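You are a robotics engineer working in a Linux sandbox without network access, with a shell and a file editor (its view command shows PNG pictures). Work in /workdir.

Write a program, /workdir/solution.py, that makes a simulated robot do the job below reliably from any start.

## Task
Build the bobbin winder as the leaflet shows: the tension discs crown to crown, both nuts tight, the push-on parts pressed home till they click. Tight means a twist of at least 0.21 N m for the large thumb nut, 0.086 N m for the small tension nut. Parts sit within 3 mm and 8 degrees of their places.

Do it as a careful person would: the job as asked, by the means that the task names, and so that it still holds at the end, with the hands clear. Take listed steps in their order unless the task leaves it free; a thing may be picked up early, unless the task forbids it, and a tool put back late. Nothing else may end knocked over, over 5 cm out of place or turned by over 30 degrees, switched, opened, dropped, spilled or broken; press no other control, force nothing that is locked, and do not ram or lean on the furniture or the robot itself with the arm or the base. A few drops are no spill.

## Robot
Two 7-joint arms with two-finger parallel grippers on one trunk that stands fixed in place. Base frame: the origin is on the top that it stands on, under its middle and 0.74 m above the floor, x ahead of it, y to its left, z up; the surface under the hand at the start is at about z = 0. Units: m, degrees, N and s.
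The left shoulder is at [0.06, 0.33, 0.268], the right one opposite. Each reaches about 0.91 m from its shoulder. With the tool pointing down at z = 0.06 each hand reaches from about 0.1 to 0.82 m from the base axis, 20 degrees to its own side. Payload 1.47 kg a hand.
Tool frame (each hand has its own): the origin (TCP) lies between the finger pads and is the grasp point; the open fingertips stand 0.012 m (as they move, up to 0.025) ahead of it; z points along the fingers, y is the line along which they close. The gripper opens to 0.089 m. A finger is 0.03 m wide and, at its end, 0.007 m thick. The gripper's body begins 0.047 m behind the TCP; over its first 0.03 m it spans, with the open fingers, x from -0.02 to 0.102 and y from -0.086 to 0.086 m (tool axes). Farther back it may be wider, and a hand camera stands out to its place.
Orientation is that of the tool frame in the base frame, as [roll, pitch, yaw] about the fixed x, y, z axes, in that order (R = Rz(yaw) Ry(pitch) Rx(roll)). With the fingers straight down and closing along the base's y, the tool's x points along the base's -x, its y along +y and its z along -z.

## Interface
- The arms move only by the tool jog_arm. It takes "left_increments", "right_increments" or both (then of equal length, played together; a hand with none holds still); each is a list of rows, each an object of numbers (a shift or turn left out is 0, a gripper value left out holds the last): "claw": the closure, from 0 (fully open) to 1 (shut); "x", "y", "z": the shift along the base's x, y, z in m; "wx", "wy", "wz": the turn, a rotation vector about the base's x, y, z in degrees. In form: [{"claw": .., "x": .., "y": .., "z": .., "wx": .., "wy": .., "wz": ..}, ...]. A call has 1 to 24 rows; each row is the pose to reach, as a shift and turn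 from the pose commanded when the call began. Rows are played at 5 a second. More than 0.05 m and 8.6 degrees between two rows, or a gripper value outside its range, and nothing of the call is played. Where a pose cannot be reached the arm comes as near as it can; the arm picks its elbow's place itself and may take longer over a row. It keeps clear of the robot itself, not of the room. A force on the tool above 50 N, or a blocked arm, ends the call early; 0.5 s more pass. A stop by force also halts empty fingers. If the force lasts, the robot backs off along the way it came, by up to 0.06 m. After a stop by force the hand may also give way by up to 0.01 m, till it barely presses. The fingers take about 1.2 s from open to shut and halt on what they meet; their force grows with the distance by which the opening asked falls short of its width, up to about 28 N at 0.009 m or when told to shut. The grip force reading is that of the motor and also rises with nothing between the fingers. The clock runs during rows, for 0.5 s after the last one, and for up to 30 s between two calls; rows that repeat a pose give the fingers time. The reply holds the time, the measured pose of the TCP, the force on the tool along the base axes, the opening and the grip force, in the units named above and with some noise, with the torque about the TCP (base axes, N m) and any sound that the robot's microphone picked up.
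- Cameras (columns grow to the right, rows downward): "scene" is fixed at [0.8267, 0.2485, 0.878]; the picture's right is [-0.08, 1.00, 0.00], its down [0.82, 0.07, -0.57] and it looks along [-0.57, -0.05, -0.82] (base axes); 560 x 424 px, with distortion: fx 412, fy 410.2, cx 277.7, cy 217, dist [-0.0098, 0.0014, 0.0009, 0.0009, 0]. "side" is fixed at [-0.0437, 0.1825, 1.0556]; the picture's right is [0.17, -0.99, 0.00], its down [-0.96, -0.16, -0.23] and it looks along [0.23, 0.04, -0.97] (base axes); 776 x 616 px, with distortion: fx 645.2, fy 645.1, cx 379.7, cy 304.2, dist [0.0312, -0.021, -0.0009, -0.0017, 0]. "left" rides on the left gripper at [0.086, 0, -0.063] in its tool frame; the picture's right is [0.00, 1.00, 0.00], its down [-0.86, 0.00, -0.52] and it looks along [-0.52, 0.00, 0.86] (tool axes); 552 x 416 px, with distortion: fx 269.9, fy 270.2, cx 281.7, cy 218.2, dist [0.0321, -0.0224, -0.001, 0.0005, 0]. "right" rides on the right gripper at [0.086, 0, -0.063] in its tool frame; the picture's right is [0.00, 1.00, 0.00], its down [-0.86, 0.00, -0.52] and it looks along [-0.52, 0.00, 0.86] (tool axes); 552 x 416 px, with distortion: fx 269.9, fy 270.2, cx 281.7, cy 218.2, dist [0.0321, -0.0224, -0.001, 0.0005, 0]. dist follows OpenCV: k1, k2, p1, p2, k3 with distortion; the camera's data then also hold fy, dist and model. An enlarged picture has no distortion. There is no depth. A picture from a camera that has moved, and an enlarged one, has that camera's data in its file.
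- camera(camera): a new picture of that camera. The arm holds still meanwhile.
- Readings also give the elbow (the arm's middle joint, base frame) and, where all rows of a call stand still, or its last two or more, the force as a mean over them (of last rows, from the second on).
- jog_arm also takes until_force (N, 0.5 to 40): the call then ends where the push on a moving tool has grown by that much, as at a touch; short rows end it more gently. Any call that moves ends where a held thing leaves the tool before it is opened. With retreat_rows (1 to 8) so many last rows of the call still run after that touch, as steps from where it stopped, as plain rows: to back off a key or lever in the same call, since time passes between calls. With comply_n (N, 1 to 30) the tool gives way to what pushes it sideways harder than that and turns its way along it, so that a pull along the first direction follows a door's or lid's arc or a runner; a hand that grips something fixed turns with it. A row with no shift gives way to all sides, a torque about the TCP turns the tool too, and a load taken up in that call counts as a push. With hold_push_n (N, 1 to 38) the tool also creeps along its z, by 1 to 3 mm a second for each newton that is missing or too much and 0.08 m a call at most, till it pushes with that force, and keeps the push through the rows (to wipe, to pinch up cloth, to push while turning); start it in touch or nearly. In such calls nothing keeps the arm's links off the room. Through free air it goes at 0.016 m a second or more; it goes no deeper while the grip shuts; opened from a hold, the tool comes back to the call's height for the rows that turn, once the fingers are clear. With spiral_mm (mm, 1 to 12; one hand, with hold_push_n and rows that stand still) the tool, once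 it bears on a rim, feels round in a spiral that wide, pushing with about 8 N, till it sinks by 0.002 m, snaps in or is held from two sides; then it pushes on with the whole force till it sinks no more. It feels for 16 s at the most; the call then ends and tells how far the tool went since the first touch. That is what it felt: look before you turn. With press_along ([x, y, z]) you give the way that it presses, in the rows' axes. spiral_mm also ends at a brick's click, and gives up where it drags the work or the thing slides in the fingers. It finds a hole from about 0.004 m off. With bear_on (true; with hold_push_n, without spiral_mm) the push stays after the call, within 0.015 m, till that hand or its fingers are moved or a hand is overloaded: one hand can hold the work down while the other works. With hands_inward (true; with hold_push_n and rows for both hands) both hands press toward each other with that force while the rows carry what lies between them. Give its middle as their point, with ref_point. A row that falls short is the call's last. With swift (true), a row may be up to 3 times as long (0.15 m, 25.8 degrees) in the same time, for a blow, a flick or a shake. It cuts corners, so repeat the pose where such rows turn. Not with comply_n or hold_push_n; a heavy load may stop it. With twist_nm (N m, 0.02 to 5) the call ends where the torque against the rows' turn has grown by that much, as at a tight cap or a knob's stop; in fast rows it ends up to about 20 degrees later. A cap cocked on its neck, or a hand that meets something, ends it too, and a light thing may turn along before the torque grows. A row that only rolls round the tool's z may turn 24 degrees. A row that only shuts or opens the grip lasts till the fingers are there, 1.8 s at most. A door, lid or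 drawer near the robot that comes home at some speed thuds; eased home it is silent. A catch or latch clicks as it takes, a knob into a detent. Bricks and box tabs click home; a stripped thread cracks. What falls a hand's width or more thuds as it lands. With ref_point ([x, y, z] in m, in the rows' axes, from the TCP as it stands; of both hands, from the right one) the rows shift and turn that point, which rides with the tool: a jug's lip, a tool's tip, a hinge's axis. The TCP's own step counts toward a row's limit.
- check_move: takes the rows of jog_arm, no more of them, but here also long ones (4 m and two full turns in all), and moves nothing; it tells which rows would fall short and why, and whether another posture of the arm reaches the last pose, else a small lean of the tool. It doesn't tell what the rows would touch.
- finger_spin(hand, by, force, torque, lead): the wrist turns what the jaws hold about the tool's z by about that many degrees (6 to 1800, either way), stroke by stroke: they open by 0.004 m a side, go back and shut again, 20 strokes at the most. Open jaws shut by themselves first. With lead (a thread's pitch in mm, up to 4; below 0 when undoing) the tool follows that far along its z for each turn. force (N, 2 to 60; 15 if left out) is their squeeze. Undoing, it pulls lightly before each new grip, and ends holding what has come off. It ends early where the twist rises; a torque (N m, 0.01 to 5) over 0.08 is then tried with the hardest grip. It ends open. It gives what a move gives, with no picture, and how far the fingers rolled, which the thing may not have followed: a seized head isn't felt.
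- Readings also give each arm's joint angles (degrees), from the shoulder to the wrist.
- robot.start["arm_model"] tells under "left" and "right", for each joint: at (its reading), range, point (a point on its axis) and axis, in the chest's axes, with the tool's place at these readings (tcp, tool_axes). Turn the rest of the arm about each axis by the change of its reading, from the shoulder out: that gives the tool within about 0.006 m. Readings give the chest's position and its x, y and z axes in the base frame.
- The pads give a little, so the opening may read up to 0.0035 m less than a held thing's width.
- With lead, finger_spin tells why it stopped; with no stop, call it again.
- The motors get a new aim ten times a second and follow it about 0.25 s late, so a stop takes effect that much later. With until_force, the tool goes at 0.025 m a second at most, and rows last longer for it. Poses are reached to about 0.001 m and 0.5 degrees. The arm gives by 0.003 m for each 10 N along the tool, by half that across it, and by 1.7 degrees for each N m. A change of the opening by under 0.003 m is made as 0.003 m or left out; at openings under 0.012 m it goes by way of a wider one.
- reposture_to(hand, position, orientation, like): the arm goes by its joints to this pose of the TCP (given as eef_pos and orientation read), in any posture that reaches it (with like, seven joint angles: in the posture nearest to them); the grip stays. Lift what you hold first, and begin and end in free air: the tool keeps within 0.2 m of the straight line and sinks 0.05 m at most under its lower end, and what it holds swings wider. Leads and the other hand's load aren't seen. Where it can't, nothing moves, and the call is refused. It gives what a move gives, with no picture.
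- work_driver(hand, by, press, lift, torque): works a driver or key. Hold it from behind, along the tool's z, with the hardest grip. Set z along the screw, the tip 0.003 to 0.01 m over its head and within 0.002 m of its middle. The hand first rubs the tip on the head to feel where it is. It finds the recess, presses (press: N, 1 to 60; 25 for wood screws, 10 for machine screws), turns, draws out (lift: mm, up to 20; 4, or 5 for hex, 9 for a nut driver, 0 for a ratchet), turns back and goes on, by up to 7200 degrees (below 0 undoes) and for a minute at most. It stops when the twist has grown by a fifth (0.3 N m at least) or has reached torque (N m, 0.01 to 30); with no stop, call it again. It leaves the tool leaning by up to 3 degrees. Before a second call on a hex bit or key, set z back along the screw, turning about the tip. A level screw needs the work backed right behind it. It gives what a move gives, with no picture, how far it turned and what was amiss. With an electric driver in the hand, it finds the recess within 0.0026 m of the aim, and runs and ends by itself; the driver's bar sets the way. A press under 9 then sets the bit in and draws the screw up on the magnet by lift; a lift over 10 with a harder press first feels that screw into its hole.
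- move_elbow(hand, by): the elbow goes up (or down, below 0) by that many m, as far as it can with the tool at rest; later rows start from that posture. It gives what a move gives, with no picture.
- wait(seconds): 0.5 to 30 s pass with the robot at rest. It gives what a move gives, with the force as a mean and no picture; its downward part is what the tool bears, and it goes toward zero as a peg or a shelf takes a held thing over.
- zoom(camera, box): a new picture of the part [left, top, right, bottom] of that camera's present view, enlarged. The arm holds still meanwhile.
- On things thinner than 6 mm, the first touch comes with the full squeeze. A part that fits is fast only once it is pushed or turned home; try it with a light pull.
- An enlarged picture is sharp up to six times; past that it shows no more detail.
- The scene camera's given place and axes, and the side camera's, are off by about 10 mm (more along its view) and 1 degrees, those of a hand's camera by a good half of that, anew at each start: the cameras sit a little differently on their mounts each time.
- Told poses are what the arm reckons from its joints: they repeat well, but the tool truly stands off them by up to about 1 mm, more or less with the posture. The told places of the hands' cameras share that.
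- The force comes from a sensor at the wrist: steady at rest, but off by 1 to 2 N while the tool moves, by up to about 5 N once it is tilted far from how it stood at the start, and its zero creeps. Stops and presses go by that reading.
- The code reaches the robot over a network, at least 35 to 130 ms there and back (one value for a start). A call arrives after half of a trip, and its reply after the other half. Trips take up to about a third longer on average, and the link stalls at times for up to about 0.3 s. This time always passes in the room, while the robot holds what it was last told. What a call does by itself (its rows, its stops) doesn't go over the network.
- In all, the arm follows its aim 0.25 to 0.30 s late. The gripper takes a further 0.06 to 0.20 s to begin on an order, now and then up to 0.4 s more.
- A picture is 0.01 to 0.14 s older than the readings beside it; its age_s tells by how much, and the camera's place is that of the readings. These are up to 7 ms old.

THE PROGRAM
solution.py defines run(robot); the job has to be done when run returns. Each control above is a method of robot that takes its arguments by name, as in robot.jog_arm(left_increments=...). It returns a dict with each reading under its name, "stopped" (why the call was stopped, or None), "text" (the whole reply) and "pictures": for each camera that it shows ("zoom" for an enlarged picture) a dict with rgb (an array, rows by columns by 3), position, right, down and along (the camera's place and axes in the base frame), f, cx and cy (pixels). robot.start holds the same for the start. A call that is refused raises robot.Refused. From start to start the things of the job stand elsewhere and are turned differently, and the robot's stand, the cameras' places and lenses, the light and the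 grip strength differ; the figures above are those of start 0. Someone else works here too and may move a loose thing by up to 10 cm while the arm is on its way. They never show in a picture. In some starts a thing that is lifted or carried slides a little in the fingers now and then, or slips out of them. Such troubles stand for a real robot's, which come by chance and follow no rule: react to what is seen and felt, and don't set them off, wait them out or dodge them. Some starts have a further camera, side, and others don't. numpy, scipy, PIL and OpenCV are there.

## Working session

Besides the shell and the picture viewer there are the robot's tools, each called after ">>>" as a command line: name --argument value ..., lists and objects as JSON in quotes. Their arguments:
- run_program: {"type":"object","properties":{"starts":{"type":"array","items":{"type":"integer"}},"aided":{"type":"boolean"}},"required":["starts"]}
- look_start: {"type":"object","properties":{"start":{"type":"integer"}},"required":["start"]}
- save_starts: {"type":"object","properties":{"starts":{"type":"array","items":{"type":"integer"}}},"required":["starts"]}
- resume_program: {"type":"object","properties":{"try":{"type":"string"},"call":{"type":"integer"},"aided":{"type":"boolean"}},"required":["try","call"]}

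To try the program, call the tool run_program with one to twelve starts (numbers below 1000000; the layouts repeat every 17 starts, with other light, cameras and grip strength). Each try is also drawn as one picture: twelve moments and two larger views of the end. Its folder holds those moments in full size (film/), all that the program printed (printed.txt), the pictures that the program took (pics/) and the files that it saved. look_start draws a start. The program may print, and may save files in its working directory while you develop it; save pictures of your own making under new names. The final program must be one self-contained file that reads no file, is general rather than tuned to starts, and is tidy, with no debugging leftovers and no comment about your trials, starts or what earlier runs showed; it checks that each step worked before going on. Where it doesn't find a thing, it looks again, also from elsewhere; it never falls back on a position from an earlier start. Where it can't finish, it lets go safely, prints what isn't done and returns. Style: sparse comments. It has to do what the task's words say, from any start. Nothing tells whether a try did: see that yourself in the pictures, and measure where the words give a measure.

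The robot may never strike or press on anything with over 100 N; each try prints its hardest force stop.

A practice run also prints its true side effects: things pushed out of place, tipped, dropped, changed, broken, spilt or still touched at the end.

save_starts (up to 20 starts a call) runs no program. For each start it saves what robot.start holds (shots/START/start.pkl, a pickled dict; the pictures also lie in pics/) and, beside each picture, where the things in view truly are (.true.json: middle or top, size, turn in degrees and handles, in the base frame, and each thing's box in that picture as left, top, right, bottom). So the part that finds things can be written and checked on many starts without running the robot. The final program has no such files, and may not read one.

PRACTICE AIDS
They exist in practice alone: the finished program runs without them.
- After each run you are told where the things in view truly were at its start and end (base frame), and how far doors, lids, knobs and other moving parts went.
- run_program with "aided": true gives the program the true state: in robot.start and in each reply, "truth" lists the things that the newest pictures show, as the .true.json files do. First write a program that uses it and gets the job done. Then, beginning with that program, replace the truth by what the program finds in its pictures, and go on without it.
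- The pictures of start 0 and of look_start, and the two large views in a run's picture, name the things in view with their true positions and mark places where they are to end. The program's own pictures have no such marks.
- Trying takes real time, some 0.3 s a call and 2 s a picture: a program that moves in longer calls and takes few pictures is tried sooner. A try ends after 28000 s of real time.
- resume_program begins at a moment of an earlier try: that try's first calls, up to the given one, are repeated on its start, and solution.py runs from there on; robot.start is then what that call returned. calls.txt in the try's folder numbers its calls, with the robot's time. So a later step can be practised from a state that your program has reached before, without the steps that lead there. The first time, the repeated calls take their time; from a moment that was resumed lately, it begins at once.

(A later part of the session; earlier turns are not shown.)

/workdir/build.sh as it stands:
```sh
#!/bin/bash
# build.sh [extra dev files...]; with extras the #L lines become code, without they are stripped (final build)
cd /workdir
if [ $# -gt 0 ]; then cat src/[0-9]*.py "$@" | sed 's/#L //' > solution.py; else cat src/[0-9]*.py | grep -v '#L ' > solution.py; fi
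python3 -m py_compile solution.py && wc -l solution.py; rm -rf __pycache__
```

```bash
cd /workdir && cat src/60_job.py
```

```text
# ---------------------------------------------------------------- building

def common_shift(view, bodies, hiding):
    """How far from their reckoned places the picture shows these bodies, all together."""
    x = fit(lambda x: [(view, solid, moved(pose, x)) for solid, pose in bodies], np.zeros(3), [1, 1, 0.4],
            [2, 1.2, 0.7, 0.5], hiding)
    #L log('   common shift', x)
    return x


class Job(Picker):
    """Puts the parts on, one after the other."""

    def __init__(self, robot):
        super().__init__(robot)
        self.fast, self.misses, self.turns = set(), 0, 0

    def host_of(self, name):
        """The body that a part goes onto, with its pose on the plate."""
        host = PARTS[name].host
        if host == 'crank pin':
            return CRANK_PIN, crank_of(self.built['wheel'])
        return (FIXTURES[host], on_plate(np.eye(4), host)) if host in FIXTURES else (PARTS[host].solid, self.built[host])

    def home(self, name):
        """A part's place on the plate."""
        return self.host_of(name)[1] @ frame(PARTS[name].seat * Z)

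    def assembly(self, hand):
        parts = [body for name, pose in self.built.items() for body in bodies_of(name, hand.plate @ pose)]
        return plate_bodies(hand.plate) + parts

    def goal_of(self, name):
        part, home = PARTS[name], self.plate @ self.home(name)
        rise = max(part.way + 28, CARRY_HEIGHT - home[2, 3])
        lifts = (0,) if name in NUTS else np.arange(0, min(part.way - 4, 37), 2)
        return Goal(home[None] if name == 'wheel' else spun(home), rise, lifts, () if name in NUTS else LEANS)

    def measure_home(self, hand, name):
        """Sees where the part in the hand has to go: by its host, or else by all that stands round it."""
        part, home, (solid, host) = PARTS[name], hand.plate @ self.home(name), self.host_of(name)
        host, tip = hand.plate @ host, apply(home, (part.way - 6 * (solid is not HOLE)) * Z)
        view = self.zoom(hand, tip, 34)
        held = bodies_of(name, view.tool @ hand.grip)
        others = [body for body in self.assembly(hand) if not np.allclose(body[1], host)] + held
        may_lean = part.host == 'spool pin'
        reach = 6 if may_lean else 3
        if may_lean:  # go by the tip alone
            others.append((SPOOL, host @ frame(PARTS['spool'].seat * Z)))

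        def host_at(x):
            if may_lean:
                return shifted(host, np.r_[0, 0, 0, np.degrees([-x[1], x[0], 0]) / solid.height])
            return moved(host, (*x, 0))

        def merit(x, slack=0.25):
            return view.support(solid, host_at(x), others, slack)[0] - 0.09 * norm(x) / reach

        starts = sorted(np.mgrid[-reach:reach + 1.0, -reach:reach + 1.0].reshape(2, -1).T, key=lambda x: -merit(x, 0.7))
        x = max((fit(lambda x: [(view, solid, host_at(x))], start, [1.5, 1.5], [1.2, 0.7, 0.4, 0.3], others)
                 for start in starts[:4]), key=merit)
        share, length = view.support(solid, host_at(x), others)
        #L log('HOME', name, x, '%.2f %.0f' % (share, length))
        if share > 0.45 and length > 15:
            if may_lean:
                self.built[part.host] = inverse(hand.plate) @ host_at(x)
            return host_at(x) @ inverse(host) @ home
        return moved(home, common_shift(self.zoom(hand, tip, 140), self.assembly(hand), held))

    def tool_for(self, hand, pose):
        """The tool's pose that brings the held part to a pose with the least turn."""
        now = hand.aim @ hand.grip
        if hand.held != 'wheel':
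            pose = frame(place_of(pose), np.degrees(np.cross(axis_of(now), axis_of(pose)))) @ moved(now, -place_of(now))
        return pose @ inverse(hand.grip)

    def carry(self, hand, name):
        """Brings the held part over its host; returns how far above its seat the fingers have to let it go."""
        for _ in range(3):
            option = self.reach(self.place_options(hand, name, hand.grip, hand.held_width, self.goal_of(name)))
            if option is None:
                break
            if not self.measure_grip(hand):
                return option.tag[1]
        self.set_down(hand)
        raise Trouble(f'the {name} cannot be put on as it was held')

    def put_on(self, hand, name):
        lift, way, snaps = self.carry(hand, name), PARTS[name].way, self.snaps
        aside = apply(frame(turn=137 * self.misses * Z), 1.1 * bool(self.misses) * X)
        home = moved(self.measure_home(hand, name), aside)
        target = self.tool_for(hand, home)

        def limit(height):
            if name in (*NUTS, 'knob'):
                return 7
            if height > way - 1.2:
                return 15
            return 38 if name in PUSH_ON else 5 if height < 1.5 else 30 if name in SNUG else 15

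        floor = way - 4 if name in NUTS else lift if lift else -14 if name == 'spool pin' else -2.5
        self.jog(hand, moved(target, (way + 6) * axis_of(home)))
        height = self.ease(hand, target, home, floor, limit, 3, way - 3)
        #L log('EASED', name, 'h %.2f' % height, 'way', way, 'lift', lift, 'snaps', self.snaps - snaps)
        if height > way - (0.7 if name in NUTS else 3):
            self.misses += 1
            raise Trouble(f'the {name} would not go on')
        self.built[name] = self.home(name)
        if self.snaps > snaps:
            self.fast.add(name)
        if name in NUTS:
            self.screw_down(hand, name)
        self.let_go(hand, hand.width)
        self.sort_out()

    def screw_down(self, hand, name):
        """Spins a nut down its thread, then turns it on with the hardest grip while feeling the twist."""
        pitch, least = NUTS[name]
        hand.empty()
        for _ in range(5):
            reply = self.call('finger_spin', hand=hand.side, by=1800, force=15, torque=1.3 * least, lead=pitch)
            hand.aim = hand.pose
            if reply['stopped'] or hand.pose[2, 3] < self.tool_height(hand, name, 0) - 3:
                break
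        if not self.can_jog(hand, hand.aim @ frame(turn=45 * Z)):
            self.jog(hand, hand.aim @ frame(turn=-45 * Z))
        self.call('wait', seconds=1)
        rest, twists = hand.torque[2], [0]
        self.jog(hand, hand.aim, 0, dwell=2)
        while len(twists) < 20 and max(twists) < 1.45 * least:
            self.jog(hand, hand.aim @ frame(turn=2.2 * Z), dwell=2)
            twists.append(hand.torque[2] - rest)
        #L log('TWISTS', name, np.array(twists), 'over seat %.1f' % (hand.pose[2, 3] - self.tool_height(hand, name, 0)))
        if max(twists) > 1.2 * least:
            self.fast.add(name)

    def tool_height(self, hand, name, gap):
        """The height of a hand that holds a part from above, this far over its seat."""
        hold = PARTS[name].holds[0]
        return (hand.plate @ self.home(name))[2, 3] + gap + hold.height - hold.depth + tip_reach(hold.width)

    def stand_over(self, name, tips, width, rise, yaws=YAWS):
        """Brings a hand over a part on its host; returns it and its pose with the fingertips that far above the seat."""
        options = []
        for hand in self.ready_hands():
            at = apply(hand.plate @ self.home(name), tips * Z) + tip_reach(width) * Z
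            options += self.options(hand, [moved(downward(yaw), at) for yaw in yaws], width, rise, hand is not self.busy,
                                    near=(name, PARTS[name].host), held=('unseen',))
        option = self.reach(sorted(options, key=lambda option: option.cost))
        if option is None:
            raise Trouble(f'no hand gets over the {name}')
        self.set_jaws(option.hand, width)
        return option.hand, option.pose

    def press(self, name, gap):
        """Presses a part home from above with the fingertips."""
        solid, snaps = PARTS[name].solid, self.snaps
        bore = solid.outline[:, 0].min()
        hand, target = self.stand_over(name, solid.height, bore + min(bore + 2, solid.radius - 2) if bore else 0, gap + 45)
        self.jog(hand, raised(target, gap + 7))
        tips = frame(apply(target, tip_reach(hand.width) * Z))
        height = self.ease(hand, target, tips, -6, lambda height: 40 if name in PUSH_ON else 30 if height > 1.5 else 8, 0, gap + 2)
        #L log('PRESSED', name, 'h %.2f' % height, 'snaps', self.snaps - snaps)
        if self.snaps > snaps:
            self.fast.add(name)
        self.withdraw(hand)
        self.set_jaws(hand, 2 * solid.radius + 10)

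    def screw_again(self, name, gap):
        hold = PARTS[name].holds[0]
        hand, target = self.stand_over(name, gap + hold.height - hold.depth, hold.width + 8, 45)
        if self.jog(hand, target, step=4, until_force=4):
            raise Trouble(f'the fingers do not get round the {name}')
        self.screw_down(hand, name)
        self.let_go(hand, hand.width)

    def seen_on_host(self, hand, view, name):
        """The pose on its host that suits a picture of the part best, as a change from its place, and how well."""
        part, home = PARTS[name], hand.plate @ self.home(name)
        others = [(solid, pose) for solid, pose in self.assembly(hand) if solid is not part.solid]
        shift = common_shift(view, others, [(part.solid, home)])
        home, others = moved(home, shift), [(solid, moved(pose, shift)) for solid, pose in others]

        def share(x, slack=0.6):
            return view.support(part.solid, shifted(home, np.array(x, float)), others, slack)[0]

        def fitted(starts):
            x = fit(lambda x: [(view, part.solid, shifted(home, x))], max(starts, key=share), [0.4, 0.4, 1, 3, 3, 1],
                    [1.2, 0.7, 0.4], others)
            return x, share(x, 0.25)

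        tilts = np.arange(-6, 6.1, 1.2) if name == 'spool pin' else [0]
        x, score = fitted([(0, 0, z, a, b, 0) for z in (0, 1) for a in tilts for b in tilts])
        if score < 0.6:
            tilts = (-12, 0, 12) if part.solid.height < part.solid.radius else [0]
            higher = fitted([(*z * axis_of(home), a, b, 0) for z in np.arange(1, part.way + 2)
                             for a in tilts for b in tilts])
            x, score = higher if higher[1] > score + 0.12 else (x, score)
        #L log('CHECK', name, x, '%.2f' % score)
        return x, score

    def check_seat(self, name):
        """Sees how far a part stands above its seat, from other sides if need be."""
        part, hand, crowding = PARTS[name], self.busy, 0
        span, way = 22 + 1.1 * size_of(name), part.way
        middle = middle_of(name, self.plate @ self.home(name))
        near = norm((place_of(hand.pose) - middle)[:2]) < 40 and hand.pose[2, 3] < middle[2] + 150
        for count in range(0 if near else 1, 4):
            if count == 0:
                view = self.zoom(hand, middle, span)
            else:
                hand, view = self.look(self.ready_hands(), middle + way / 2 * Z, 150 + way, span + way,
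                                       yaw_costs=crowding, skip=(name, part.host))
                if view is None:
                    break
            crowding = crowding + 5 * np.cos(np.radians(YAWS - heading(view.eye - middle)) / 2) ** 4
            x, score = self.seen_on_host(hand, view, name)
            if score > 0.5:
                if name == 'spool pin':
                    self.built[name] = inverse(hand.plate) @ shifted(hand.plate @ self.home(name), x * [0, 0, 0, 1, 1, 0])
                return x[2]
        del self.built[name]
        self.fast.discard(name)
        self.last_seen[name] = middle
        self.sort_out()
        raise Trouble(f'the {name} is not in its place')

    def secure(self, name):
        """Tells whether a part is home and fast, and works at it if it is not."""
        gap = self.check_seat(name)
        proud = gap > 2.4 and name != 'felt'  # the spool takes the felt down with it
        if proud or name in (*PUSH_ON, *NUTS) and name not in self.fast:
            (self.screw_again if name in NUTS else self.press)(name, gap)
        elif name == 'knob' and abs(heading(self.built['wheel'][:, 0])) > 2.5 + self.turns / 2:
            self.turn_wheel()
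        else:
            return True
        return False

    def find_crank(self):
        """Sees how the wheel stands, by its crank pin or by the knob on that."""
        centre = apply(self.plate @ self.built['wheel'], 20 * Z)
        toward = heading(self.plate[:3, :3] @ self.built['wheel'][:3, 0])
        hand, view = self.look(self.ready_hands(), centre, 200, 140, skip=('axle', *self.built),
                               yaw_costs=self.random.uniform(0, 1.5, len(YAWS)) - np.cos(np.radians(YAWS - toward)))
        if view is None:
            raise Trouble('the wheel cannot be seen')
        wheel = hand.plate @ self.built['wheel']
        others = [body for body in self.assembly(hand) if body[0] not in (WHEEL, CRANK_PIN, KNOB)]
        wheel = shifted(wheel, fit(lambda x: [(view, WHEEL, shifted(wheel, x))], np.zeros(6), [1, 1, 0.5, 2, 2, 0.1],
                                   [2.5, 1.5, 0.7, 0.4], others))
        bare, capped = find_on_crank(view, wheel, CRANK_PIN), find_on_crank(view, wheel, KNOB, (0, 3, 6, 9, 12))
        score, wheel = max(bare, capped, key=lambda found: found[0])
        #L log('WHEEL', place_of(inverse(hand.plate) @ wheel), 'tilt %.1f bare %.2f capped %.2f angle %.1f' % (tilt_of(wheel), bare[0], capped[0], heading((inverse(hand.plate) @ wheel)[:, 0])))
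        if score > 10:
            self.built['wheel'] = moved(inverse(hand.plate), -common_shift(view, others, [(WHEEL, wheel)]) @ hand.plate[:3, :3]) @ wheel
            if capped[0] > bare[0]:
                self.built['knob'] = self.home('knob')
                self.forget(middle_of('knob', self.pose_of('knob')), 14)
        self.sort_out()

    def turn_wheel(self):
        """Leads the knob between the open jaws toward the spindle, where the leaflet shows it."""
        self.turns += 1
        angle, slack = heading(self.built['wheel'][:, 0]), 3
        yaws = heading(self.plate[:, 0]) + angle + np.array([0, 180])
        hand, target = self.stand_over('knob', 25, 2 * (KNOB.radius + slack), 35, yaws)
        axle = place_of(hand.plate @ self.built['wheel'])
        turn = -np.clip(angle, -40, 40) - np.sign(angle) * np.degrees((slack + 2.3) / CRANK_RADIUS)
        if not self.jog(hand, target, step=4, until_force=4):
            self.jog(hand, frame(axle, turn * Z) @ frame(-axle) @ target, step=3, dwell=1, until_force=25)
        self.let_go(hand, hand.width)

    def back_off(self, name):
        """Clears the hand after a mishap; a part that was lost over its host may have fallen onto it."""
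        hand = self.busy
        if hand.held:
            return self.withdraw(hand)
        self.let_go(hand, max(hand.width, PARTS[name].holds[-1].width + 3))

    def build(self, name):
        """Keeps at a part till it is seen to be home."""
        self.misses, self.things['met'], trouble = 0, [], f'the {name} does not come home'
        for _ in range(12):
            try:
                if name == 'knob' and not self.busy.held:
                    self.find_crank()
                if name in self.built:
                    if self.secure(name):
                        return
                    continue
                if not self.busy.held:
                    self.fetch(name, self.goal_of(name))
                try:
                    self.put_on(self.busy, name)
                except Trouble:
                    if not self.busy.held and norm((self.last_seen[name] - place_of(self.plate @ self.home(name)))[:2]) < 25:
                        self.built[name] = self.home(name)
                    raise
            except Trouble as mishap:
                trouble = str(mishap)
                #L print('MISHAP', TR['t'], trouble)
                self.back_off(name)
        raise Impasse(trouble)

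    def leave(self):
        """Puts down whatever is still held and takes the hands up."""
        for hand in self.hands:
            if hand.held:
                self.withdraw(hand)
                self.set_down(hand)
        if self.built:
            self.look([self.busy], apply(self.plate, 30 * Z), 340, 260, skip=PARTS)


def run(robot):
    job, done = Job(robot), []
    #L TR['job'] = job
    try:
        job.survey()
        #L log('LOOSE', {n: round(g.score) for n, g in job.loose.items()})
        for name in PARTS:
            #L TR['tag'] = name; log('=====', name, TR['t'], time.process_time())
            job.build(name)
            done.append(name)
        print('The bobbin winder is built.')
    except Exception as reason:
        #L log('PRINT TRACE', __import__('traceback').format_exc())
        print(f'Stopped: {reason}. Not done:', ', '.join(name for name in PARTS if name not in done))
    try:
        job.leave()
    except (Trouble, Impasse) as reason:
        print(f'The hands could not be cleared: {reason}.')
```

```bash
cd /workdir && ./build.sh dev/trace.py && cat src/00_head.py src/20_arm.py
```

```text
2136 solution.py
"""Builds the hand bobbin winder. Lengths are in mm, angles in degrees, poses are 4x4 frames."""
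from collections import namedtuple

import cv2
import numpy as np
from scipy.optimize import linear_sum_assignment
from scipy.spatial.transform import Rotation

X, Y, Z = np.eye(3)


class Trouble(Exception):
    """A step did not work out."""


class Impasse(Exception):
    """A step did not work out, and trying again will not help."""


def retried(step, *arguments):
    for _ in range(3):
        try:
            return step(*arguments)
        except Trouble as mishap:
            trouble = str(mishap)
    raise Impasse(trouble)


def frame(at=(0, 0, 0), turn=(0, 0, 0)):
    pose = np.eye(4)
    pose[:3, :3] = Rotation.from_rotvec(np.array(turn, float), degrees=True).as_matrix()
    pose[:3, 3] = at
    return pose


def moved(pose, shift):
    return frame(shift) @ pose


def raised(poses, heights):
    poses = np.array(poses, float)
    poses[..., 2, 3] += heights
    return poses


def shifted(pose, x):
    """A pose moved by x[:3] and turned about its own origin by x[3:], both in base axes."""
    turned = frame(turn=x[3:6]) @ pose
    turned[:3, 3] = place_of(pose) + x[:3]
    return turned


def apply(pose, points):
    return np.asarray(points, float) @ pose[:3, :3].T + pose[:3, 3]


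def inverse(pose):
    return np.linalg.inv(pose)


def place_of(pose):
    return pose[..., :3, 3]


def axis_of(pose):
    return pose[..., :3, 2]


def norm(vectors):
    return np.linalg.norm(vectors, axis=-1)


def unit(vectors):
    return vectors / (norm(vectors)[..., None] + 1e-12)


def turn_between(start, end):
    return Rotation.from_matrix(end[:3, :3] @ start[:3, :3].T).as_rotvec(degrees=True)


def angle_between(a, b):
    return np.degrees(np.arctan2(norm(np.cross(a, b)), np.dot(a, b)))


def heading(vector):
    return np.degrees(np.arctan2(vector[1], vector[0]))


def tilt_of(pose):
    return angle_between(axis_of(pose), Z)


# ---------------------------------------------------------------- moving

Block = namedtuple('Block', 'pose half rounding')
Option = namedtuple('Option', 'cost hand tag pose hover joints low_joints')
FULL_OPENING = 89
NOTHING = np.zeros((0, 4))
JOINT_STIFFNESS = np.array([790, 1140, 1140, 1540, 450, 550, 220])  # N m a radian

# Spheres round the links of the right arm as it stands straight up: link, x, y, z from its foot, radius.
ARM_SPHERES = np.array([
    [0, 15, 0, 62, 64], [0, 0, 0, 120, 50], [1, 0, 0, 180, 50], [1, 0, 0, 225, 50], [1, 0, -4, 268, 54],
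    [2, 0, 76, 268, 50], [2, 0, 80, 320, 46], [2, 0, 76, 378, 48], [2, 0, 0, 380, 50], [2, 0, 0, 445, 46],
    [3, 5, 0, 500, 46], [3, 52, 5, 561, 48], [4, 52, -70, 561, 44], [4, 20, -75, 605, 40],
    [4, -20, -70, 655, 44], [4, -25, 0, 660, 46], [4, -25, 0, 715, 42], [5, -25, 0, 760, 42],
    [5, -25, -35, 800, 38], [5, -25, -65, 850, 34], [5, -25, -62, 904, 42], [6, -25, 0, 904, 42],
    [6, -65, 0, 905, 42], [6, -101, 0, 890, 44], [6, -101, 0, 950, 42]], float)
ARM_LINK = ARM_SPHERES[:, 0].astype(int)


def cylinder(foot, radius, height):
    return Block(foot @ frame(height / 2 * Z), (0, 0, height / 2), radius)


def box(base, low, high):
    low, high = np.array(low, float), np.array(high, float)
    return Block(base @ frame((low + high) / 2), (high - low) / 2, 0)


MAST = [cylinder(frame(), 50, 45), cylinder(frame(), 38, 92), box(frame(), (-120, -25, 88), (72, 25, 108)),
        cylinder(frame((0, 0, 100), -16.7 * Y), 21, 800), box(frame(), (-330, -110, 820), (-100, 110, 1000))]


def distances(blocks, spheres):
    """The gap from each sphere (x, y, z, radius) to the nearest of the blocks."""
    gaps, centres = np.full(spheres.shape[:-1], 150.0), spheres[..., :3].reshape(-1, 3)
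    low, high = centres.min(0, initial=1e4) - 150, centres.max(0, initial=-1e4) + 150
    for pose, half, rounding in blocks:
        if norm(np.clip(place_of(pose), low, high) - place_of(pose)) > sum(half) + rounding:
            continue
        local = abs((spheres[..., :3] - place_of(pose)) @ pose[:3, :3]) - half
        x, y, z = np.moveaxis(local, -1, 0)
        across = np.hypot(np.maximum(x, 0), np.maximum(y, 0)) + np.minimum(np.maximum(x, y), 0) - rounding
        outside = np.hypot(np.maximum(across, 0), np.maximum(z, 0))
        gaps = np.minimum(gaps, outside + np.minimum(np.maximum(across, z), 0))
    return gaps - spheres[..., 3]


def carried(poses, spheres):
    centres = np.einsum('nij,kj->nki', poses[:, :3, :3], spheres[:, :3]) + place_of(poses)[:, None]
    return np.concatenate([centres, np.broadcast_to(spheres[:, 3:], (*centres.shape[:2], 1))], -1)


def sphere_gap(a, b):
    gaps = norm(a[:, :, None, :3] - b[:, None, :, :3]) - a[:, :, None, 3] - b[:, None, :, 3]
    return gaps.min((1, 2))


def finger_spheres(width):
    tip, y = tip_reach(width), width / 2
    half = [(x, y + 3.5, tip - back, 3.5) for x in (-11.5, -4, 4, 11.5) for back in (3.5, 12)]
    half += [(x, y + 6, tip - back, 6) for x in (-9.5, 0, 9.5) for back in (23, 35)]
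    half += [(x, y + out, tip - 0.5, 0.5) for x in (-14.5, 14.5) for out in (0.5, 6.5)]
    return np.vstack([half, np.array(half) * [1, -1, 1, 1]])


def palm_spheres(width):
    tip, y = tip_reach(width), width / 2
    half = [(0, y + 10, tip - 43, 12), (0, y + 25, tip - 53, 12), (0, y + 38, tip - 65, 13), (0, 31, -59, 24),
            (14, 43, -46, 10), (-14, 43, -46, 10), (14, 16, -46, 10), (-14, 16, -46, 10), (0, 24, -90, 32),
            (0, 16, -122, 40)]
    middle = [(0, 0, -59, 24), (0, 0, -160, 44), (-42, 0, -88, 22), (-42, 0, -106, 22), (92, 0, -72, 27),
              (70, 0, -96, 11), (52, 0, -110, 11), (0, -48, -152, 14)]
    return np.vstack([half, np.array(half) * [1, -1, 1, 1], middle])


def length_of(postures):
    """About how far the hand travels through these postures."""
    return (abs(np.diff(postures, axis=0)) @ [600, 600, 450, 450, 250, 250, 110]).sum()


def downward(yaw, tilt=0):
    """Fingers down with the camera toward yaw; a positive tilt lowers the camera."""
    return frame(turn=yaw * Z) @ frame(turn=tilt * Y) @ frame(turn=180 * X)


class Hand:
    """One arm: its kinematics, its latest readings and what is known of its camera."""

    def __init__(self, start, side):
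        model = start['arm_model'][side]
        chest = 1000 * np.array(start['chest position'])
        self.side, self.limits = side, np.radians(model['range']) + [0.07, -0.07]
        self.points, self.axes = 1000 * np.array(model['point']) + chest, unit(np.array(model['axis'], float))
        tool = frame(1000 * np.array(model['tcp']) + chest)
        tool[:3, :3] = Rotation.from_matrix(np.array(model['tool_axes']).T).as_matrix()
        upright = self.links(-np.radians([model['at']]))[0]
        self.tool = upright[7] @ tool
        self.points = np.array([apply(link, point) for link, point in zip(upright, self.points)])
        self.axes = np.array([link[:3, :3] @ axis for link, axis in zip(upright, self.axes)])
        self.foot, self.sense = self.points[0] * [1, 1, 0], np.sign(self.axes[0, 2])
        self.shape = np.c_[ARM_SPHERES[:, 1:4] * [1, self.sense, 1] + self.foot, ARM_SPHERES[:, 4]]
        self.mount, self.plate, self.hover = np.eye(4), None, 0
        self.empty()
        self.read(start)
        self.aim = self.pose

    def empty(self):
        self.held, self.held_width, self.grip, self.came_from, self.load = None, 0, None, None, NOTHING

    def read(self, reply):
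        if self.side + '_eef_pos' in reply:
            self.pose = frame(1000 * np.array(reply[self.side + '_eef_pos']))
            self.pose[:3, :3] = Rotation.from_euler('xyz', reply[self.side + '_orientation'], True).as_matrix()
            self.joints = np.radians(reply[self.side + '_joint angles'])
            self.width = 1000 * reply[self.side + '_width']
            self.force = np.array(reply[self.side + '_contact_force'])
            self.torque = np.array(reply[self.side + '_ft_torque'])

    def links(self, joints):
        links = np.tile(np.eye(4), (len(joints), 8, 1, 1))
        for j in range(7):
            cross, step = np.cross(np.eye(3), self.axes[j]), links[:, j + 1]
            angle = joints[:, j, None, None]
            step[:, :3, :3] += np.sin(angle) * cross + (1 - np.cos(angle)) * (cross @ cross)
            step[:, :3, 3] = self.points[j] - step[:, :3, :3] @ self.points[j]
            links[:, j + 1] = links[:, j] @ step
        return links

    def tools(self, joints):
        return self.links(joints)[:, 7] @ self.tool

    def spheres(self, joints):
        links = self.links(joints)[:, ARM_LINK]
        centres = np.einsum('nkij,kj->nki', links[..., :3, :3], self.shape[:, :3]) + place_of(links)
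        return np.concatenate([centres, np.broadcast_to(self.shape[:, 3:], (*centres.shape[:2], 1))], -1)

    def hinges(self, links, points):
        """Each joint's axis, and how fast it moves a point that rides on the tool."""
        axes = np.einsum('njab,jb->nja', links[:, :7, :3, :3], self.axes)
        pivots = np.einsum('njab,jb->nja', links[:, :7, :3, :3], self.points) + place_of(links[:, :7])
        return axes, np.cross(axes, points[:, None] - pivots)

    def give(self):
        """How the tool shifts and turns for each newton that pushes it up."""
        (axes,), (speeds,) = self.hinges(self.links(self.joints[None]), place_of(self.pose)[None])
        angles, along = speeds[:, 2] / 1000 / JOINT_STIFFNESS, axis_of(self.pose)
        return np.r_[angles @ speeds + 0.11 * Z + 0.17 * along[2] * along, np.degrees(angles @ axes)]

    def solve(self, poses, joints, swivel=None, rounds=30):
        """Joint angles for the poses, from a first guess, and which of them got there."""
        joints = np.array(joints, float)
        for count in range(rounds):
            links = self.links(joints)
            tools = links[:, 7] @ self.tool
            turn = Rotation.from_matrix(poses[:, :3, :3] @ tools[:, :3, :3].transpose(0, 2, 1)).as_rotvec()
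            error = np.c_[place_of(poses - tools) / 300, turn]
            axes, speeds = self.hinges(links, place_of(tools))
            slopes = np.concatenate([speeds / 300, axes], 2)
            step = np.zeros_like(joints)
            if swivel is not None and count < rounds - 6:
                step[:, 2] = 0.7 * (swivel - joints[:, 2])
            rest = error - np.einsum('nj,njk->nk', step, slopes)
            step += (slopes @ np.linalg.solve(slopes.transpose(0, 2, 1) @ slopes + 1e-3 * np.eye(6), rest[..., None]))[..., 0]
            joints += step * np.minimum(1, 0.5 / (abs(step).max(1, keepdims=True) + 1e-9))
            joints[:, :6] = np.clip(joints[:, :6], *self.limits[:6].T)
            joints[:, 6] = (joints[:, 6] + np.pi) % (2 * np.pi) - np.pi
        return joints, (norm(error) < 3e-3) & (abs(joints[:, 6]) < self.limits[6, 1])

    def postures(self, poses, swivel):
        wrist = place_of(poses) - 240 * axis_of(poses) - self.foot
        guess = np.tile([0, -0.2, 0, 1.9, 0, 1.4, 0], (len(poses), 1))
        guess[:, 0] = self.sense * np.arctan2(wrist[:, 1], wrist[:, 0]) - 0.8 * swivel
        guess[:, 2] = swivel
        tools = self.tools(guess)
        guess[:, 6] = np.sign(self.axes[6] @ axis_of(self.tool)) * np.arctan2(
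            (poses[:, :3, 0] * tools[:, :3, 1]).sum(1), (poses[:, :3, 0] * tools[:, :3, 0]).sum(1))
        return self.solve(poses, guess, swivel)


class Rig:
    """The robot's controls, with moves planned round the things that are known."""

    def __init__(self, robot):
        self.robot, self.busy, self.snaps, self.still = robot, None, 0, False
        self.hands = [Hand(robot.start, side) for side in ('left', 'right')]
        self.things = {'bench': [box(frame(), (-2000, -2000, -200), (2000, 2000, 0))], 'mast': MAST,
                       'feet': [block for hand in self.hands for block in (
                           cylinder(frame(hand.foot), 64, 12), cylinder(frame(hand.foot + (15, 0, 20)), 64, 80),
                           box(frame(hand.foot), (-110, -30, 0), (0, 30, 55)))]}
        self.random, self.last_seen = np.random.default_rng(0), {}

    def other(self, hand):
        return self.hands[hand is self.hands[0]]

    def call(self, control, **arguments):
        try:
            reply = getattr(self.robot, control)(**arguments)
        except self.robot.Refused as refusal:
            raise Trouble(f'{control} was refused: {refusal}') from refusal
        self.still = control in ('wait', 'zoom')
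        self.snaps += any(line.startswith('heard') and ('snap' in line or 'click' in line)
                          for line in reply['text'].splitlines())
        for hand in self.hands:
            hand.read(reply)
        return reply

    def blocks(self, skip=()):
        return [block for name, blocks in self.things.items() if name not in skip for block in blocks]

    def hand_room(self, poses, width, load=NOTHING, near=(), held=()):
        """The room round a hand; its fingers may touch the things in near, and all of it those in held."""
        fine = carried(poses, np.vstack([finger_spheres(width), load]))
        return np.minimum(distances(self.blocks((*near, *held)), fine).min(1),
                          distances(self.blocks(held), carried(poses, palm_spheres(width))).min(1))

    def arm_room(self, hand, joints, width, other_joints=None):
        """The room between an arm and the things, and between it and the robot itself."""
        links, other = hand.spheres(joints), self.other(hand)
        palm = carried(hand.tools(joints), np.vstack([palm_spheres(width), finger_spheres(width)[::7], hand.load]))
        outer = np.concatenate([links[:, ARM_LINK >= 5], palm], 1)
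        moving = np.concatenate([links[:, ARM_LINK >= 2], palm], 1)
        rest = other.spheres(other.joints[None])[:, ARM_LINK < 2] if other_joints is None else self.body(other, other_joints)
        things = distances(self.blocks(('feet',)), links[:, ARM_LINK >= 2]).min(1) - 10
        return things, np.minimum(sphere_gap(outer, links[:, ARM_LINK <= 2]), sphere_gap(moving, rest))

    def body(self, hand, joints):
        joints = np.atleast_2d(joints)
        hand_shape = np.vstack([palm_spheres(FULL_OPENING), finger_spheres(FULL_OPENING)[::7]])
        return np.concatenate([hand.spheres(joints), carried(hand.tools(joints), hand_shape)], 1)

    def options(self, hand, poses, width, rise=0, costs=0, near=(), held=()):
        """The poses that a hand can take, coming straight down from rise above them; the best first."""
        poses = np.array(poses).reshape(-1, 4, 4)
        costs, rise = np.broadcast_to(costs, len(poses)), np.broadcast_to(rise, len(poses))
        room, found = np.where(norm(place_of(poses) - hand.foot) < 900, 150.0, 0), []
        for share in np.linspace(0, 1, 1 + int(np.ceil(rise.max(initial=0) / 15))):
            index = np.flatnonzero(room > 0.5)
            room[index] = np.minimum(room[index], self.hand_room(raised(poses, share * rise)[index], width, near=near, held=held))
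        index = np.flatnonzero(room > 0.5)
        for swivel in (0, -0.7, 0.7) if len(index) else ():
            hovers = raised(poses, rise)[index]
            high, reached = hand.postures(hovers, swivel)
            low, reached_low = hand.solve(poses[index], high, rounds=8)
            gaps = np.min([*self.arm_room(hand, high, width), *self.arm_room(hand, low, width)], 0)
            strain = np.maximum(abs(low - hand.limits.mean(1)) - np.diff(hand.limits).T / 2 + 0.3, 0).sum(1)
            cost = (costs[index] + 4 * np.exp(-room[index] / 4) + 4 * np.exp(-np.maximum(gaps, -20) / 15) + 4 * strain
                    + 0.3 * abs(high - hand.joints).max(1) + 0.4 * abs(swivel)
                    + (norm(place_of(hovers) - hand.foot) / 620) ** 6)
            good = reached & reached_low & (gaps > -8) & (abs(high - low).max(1) < 1)
            found += [Option(cost[k], hand, index[k], poses[index[k]], hovers[k], high[k], low[k])
                      for k in np.flatnonzero(good)]
        return sorted(found, key=lambda option: option.cost)

    def route(self, hand, goal):
        """Postures that lead to the goal, as low as the things between allow."""
        def room(joints):
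            things, robot = self.arm_room(hand, joints, hand.width, self.other(hand).joints)
            return np.c_[self.hand_room(hand.tools(joints), hand.width, hand.load), things, robot]

        def free(a, b):
            sweep = np.linspace(a, b, int(length_of([a, b]) / 18) + 2)
            return all((room(part) >= need).all() for part in (sweep[::4], sweep))

        ends = np.array([hand.joints, goal])
        need = np.minimum(room(ends).min(0) - 1.5, [12, 10, 15])
        if free(*ends):
            return [goal]
        poses, trees = hand.tools(ends), [[ends[:1]], [ends[1:]]]
        for lift in (25, 55, 90, 140, 220):
            heights = np.maximum(poses[:, 2, 3].min() + lift - poses[:, 2, 3], 0)
            stops, reached = hand.solve(raised(poses, heights), ends, rounds=12)
            good = [reached[k] and free(ends[k], stops[k]) for k in (0, 1)]
            for k in np.flatnonzero(good):
                trees[k].append(np.array([ends[k], stops[k]]))
            first, last = trees[0][-1], trees[1][-1]
            if any(good) and free(first[-1], last[-1]):
                return [*first[1:], *last[::-1]]
        for count in range(400):
            first, last = (tree[self.random.integers(len(tree))][-1] for tree in trees)
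            share = np.clip(self.random.normal(0.5, [0.3] * 6 + [0.6]), 0, 1)
            via = first + share * (last - first) + self.random.normal(0, min(0.1 + count / 200, 0.5), 7)
            via = np.clip(via, *hand.limits.T)
            if free(via, via):
                first, last = (next((path for path in sorted((np.vstack([path, via]) for path in tree), key=length_of)[:5]
                                     if free(*path[-2:])), None) for tree in trees)
                if first is not None and last is not None:
                    return [*first[1:], *last[-2::-1]]
                for tree, path in zip(trees, (first, last)):
                    tree += [] if path is None else [path]
        return None

    def swing(self, hand, joints, target=None, halvings=2):
        """Moves the arm by its joints, in shorter legs if the robot will not do it in one."""
        start, target = hand.pose, hand.tools(joints[None])[0] if target is None else target
        try:
            reply = self.call('reposture_to', hand=hand.side, position=(place_of(target) / 1000).tolist(),
                              orientation=Rotation.from_matrix(target[:3, :3]).as_euler('xyz', True).tolist(),
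                              like=np.degrees(joints).tolist())
        except Trouble:
            return (halvings > 0 and self.swing(hand, (hand.joints + joints) / 2, None, halvings - 1)
                    and self.swing(hand, joints, target, halvings - 1))
        arrived = not reply['stopped'] and norm(place_of(hand.pose - target)) < 10
        hand.aim = target if arrived else hand.pose
        self.check_hold(hand, reply)
        if reply['stopped']:
            way = unit(place_of(target - start))
            self.things['met'] = [cylinder(frame(place_of(hand.pose) + 60 * way - 40 * Z), 40, 80)]
            self.jog(hand, moved(hand.aim, -min(40, norm(place_of(hand.pose - start))) * way))
            raise Trouble('the arm met something')
        return arrived

    def travel(self, hand, goal, pose=None):
        """Takes the arm to a posture through free air; tells whether it got there."""
        stops = self.route(hand, goal)
        return stops is not None and all(
            min(abs(joints - hand.joints).max(), abs(joints - goal).max()) < 0.02 or self.swing(hand, joints)
            for joints in stops[:-1]) and self.swing(hand, goal, pose)

    def check_hold(self, hand, reply):
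        if hand.held and (hand.width < 0.6 * hand.held_width or 'left the tool' in (reply['stopped'] or '')):
            name, self.last_seen[hand.held] = hand.held, place_of(hand.pose @ hand.grip)
            hand.empty()
            raise Trouble(f'the {name} slipped out of the fingers')

    def make_room(self, hand, postures):
        """Parks the other arm out of the way of these postures; tells whether they are clear."""
        other, busy = self.other(hand), self.body(hand, postures).reshape(1, -1, 4)

        def gap(joints):
            return sphere_gap(self.body(other, joints)[:, 5:], busy)[0]

        if gap(other.joints) < 50:
            poses = [moved(downward(yaw + turn), other.foot + apply(frame(turn=yaw * Z), (reach, 0, height)))
                     for yaw in np.sign(other.foot[1]) * np.arange(-60, 121, 15)
                     for reach, height in ((200, 330), (270, 420), (360, 380)) for turn in range(0, 360, 90)]
            options = [option for option in self.options(other, poses, other.width)[:150]
                       if gap(option.joints) > gap(other.joints) + 8]
            options.sort(key=lambda option: option.cost + 9 * np.exp(-gap(option.joints) / 50))
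            any(self.travel(other, option.joints) for option in options[:12:3])
        return gap(other.joints) > -5

    def reach(self, options, tries=6):
        """Goes to the hover of the first option that works out, and returns that option."""
        failed = []
        for option in options:
            hand = option.hand
            if any(hand is tried.hand and abs(option.joints - tried.joints).max() < 0.4 for tried in failed):
                continue
            postures = np.vstack([np.linspace(hand.joints, option.joints, 6), option.low_joints])
            if ((self.make_room(hand, postures) or self.make_room(hand, postures[-2:]))
                    and self.travel(hand, option.joints, option.hover) and self.can_jog(hand, option.pose)):
                self.busy, hand.hover = hand, option.hover[2, 3]
                return option
            failed.append(option)
            if len(failed) == tries:
                break
        return None

    def rows(self, hand, target, width=None, step=40):
        shift, turn = place_of(target - hand.aim), turn_between(hand.aim, target)
        count = int(np.clip(np.ceil(max(norm(shift) / step, norm(turn) / 8)), 1, 22))
        claw = {} if width is None else {'claw': float(np.clip(1 - width / FULL_OPENING, 0, 1))}
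        return [dict(zip(('x', 'y', 'z', 'wx', 'wy', 'wz'), (np.r_[shift / 1000, turn] * k / count).tolist()), **claw)
                for k in range(1, count + 1)]

    def can_jog(self, hand, target):
        if norm(place_of(target - hand.pose)) < 3:
            return True
        reply = self.robot.check_move(**{hand.side + '_increments': self.rows(hand, target)})
        return 'fall short' not in reply['text']

    def jog(self, hand, target, width=None, step=40, dwell=0, **manner):
        """Moves straight to a target; tells whether something stopped the move."""
        rows = self.rows(hand, target, width, step)
        reply = self.call('jog_arm', **{hand.side + '_increments': (rows + rows[-1:] * dwell)[:24]}, **manner)
        if reply['stopped']:
            way = unit(place_of(target - hand.aim))
            target = moved(target, way * (way @ place_of(hand.pose - target)))
        slack = 3 + 0.6 * norm(hand.force)
        astray = norm(place_of(hand.pose - target)) > slack or norm(turn_between(hand.pose, target)) > slack
        hand.aim = hand.pose if astray else target
        self.check_hold(hand, reply)
        return bool(reply['stopped'])

    def set_jaws(self, hand, width):
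        self.jog(hand, hand.aim, width, dwell=1)

    def withdraw(self, hand):
        """Goes straight up to the height from which the hand came down."""
        if hand.hover > hand.aim[2, 3] + 1:
            self.jog(hand, raised(hand.aim, hand.hover - hand.aim[2, 3]))

    def ease(self, hand, target, home, floor, limit, twist=0, slow_to=0):
        """Works a hand down the axis of `home`, where the thing that it pushes lies when the tool is at the target.

        The steps are short down to the height slow_to and wherever there is a push. They allow for the arm's give and
        yield to side forces, and a thing that sticks is twisted to and fro. It ends at the height floor, at a snap,
        or stuck under more than limit(height) newtons, and returns the height.
        """
        grip, rest, give, snaps = inverse(target) @ home, hand.force, hand.give(), self.snaps
        drift, before = np.zeros(6), np.inf
        for count in range(70):
            (*astray, height), push = place_of(inverse(home) @ hand.pose @ grip), hand.force - rest
            stuck, before = push[2] > 2 and before - height < 0.6, height
            #L log('   ease h %.2f' % height, 'off', np.array(astray), 'F', push, 'drift', drift[:2], 'rot', turn_between(target, hand.pose), 'w %.1f' % hand.width, 'stuck' * int(stuck))
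            if height < floor + 0.3 or self.snaps > snaps or push[2] > (limit(height) if stuck else 43):
                break
            drift[:2] = np.clip(drift[:2] + 0.12 * push[:2] - 0.5 * home[:2, :2] @ astray, -3, 3)
            free = push[2] < 2 and slow_to > height > max(floor, 0) + 7
            step = height - max(floor, 0) - 3 if free else min(2 - 0.5 * stuck, height - floor)
            level = place_of(inverse(home) @ hand.aim @ grip)[2] - step
            pose = home @ frame(level * Z, (stuck and push[2] > 5) * (-1) ** count * twist * Z) @ inverse(grip)
            sag = give * [1, 1, 0, 1, 1, 1] * (max(push[2], 0) + stuck * step / give[2])
            if not free:
                self.jog(hand, shifted(pose, drift - sag), dwell=1)
            elif self.jog(hand, shifted(pose, drift), step=4, until_force=4):
                slow_to = place_of(inverse(home) @ hand.pose @ grip)[2] - 4
        if norm(push) > 3:
            self.jog(hand, shifted(home @ frame(height * Z) @ inverse(grip), drift), step=4)
        return height

    def zoom(self, hand, point, span):
        """A picture, about span mm high, of a point as the hand's camera sees it now."""
        if not self.still:
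            self.call('wait', seconds=0.5)
        picture = self.robot.start['pictures'][hand.side]
        size = np.array(np.shape(picture['rgb'])[1::-1])
        local = apply(inverse(hand.pose @ CAMERA @ hand.mount), point)
        depth = max(local[2], 20)
        half = size / 2 * np.clip(span * picture['f'] / depth / size[1], 1 / 6, 0.99)
        middle = np.clip(local[:2] / depth * picture['f'] + (picture['cx'], picture['cy']), half + 1, size - half - 1)
        reply = self.call('zoom', camera=hand.side, box=np.r_[middle - half, middle + half].round().astype(int).tolist())
        return View(reply['pictures']['zoom'], hand.mount, hand.pose, hand.width)

    def in_sight(self, eyes, point, skip=()):
        """The least gap between the lines of sight to a point and the things in the way."""
        rays = np.atleast_2d(np.array(eyes) - point)
        line = np.atleast_2d(point)[:, None] + rays[:, None] * np.linspace(0.1, 0.8, 22)[:, None]
        line = np.concatenate([line, np.zeros((*line.shape[:2], 1))], -1)
        columns = [cylinder(frame(hand.foot), 52, 320) for hand in self.hands]
        return distances(self.blocks(('bench', 'plate', 'board', *skip)) + columns, line).min(1)
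```

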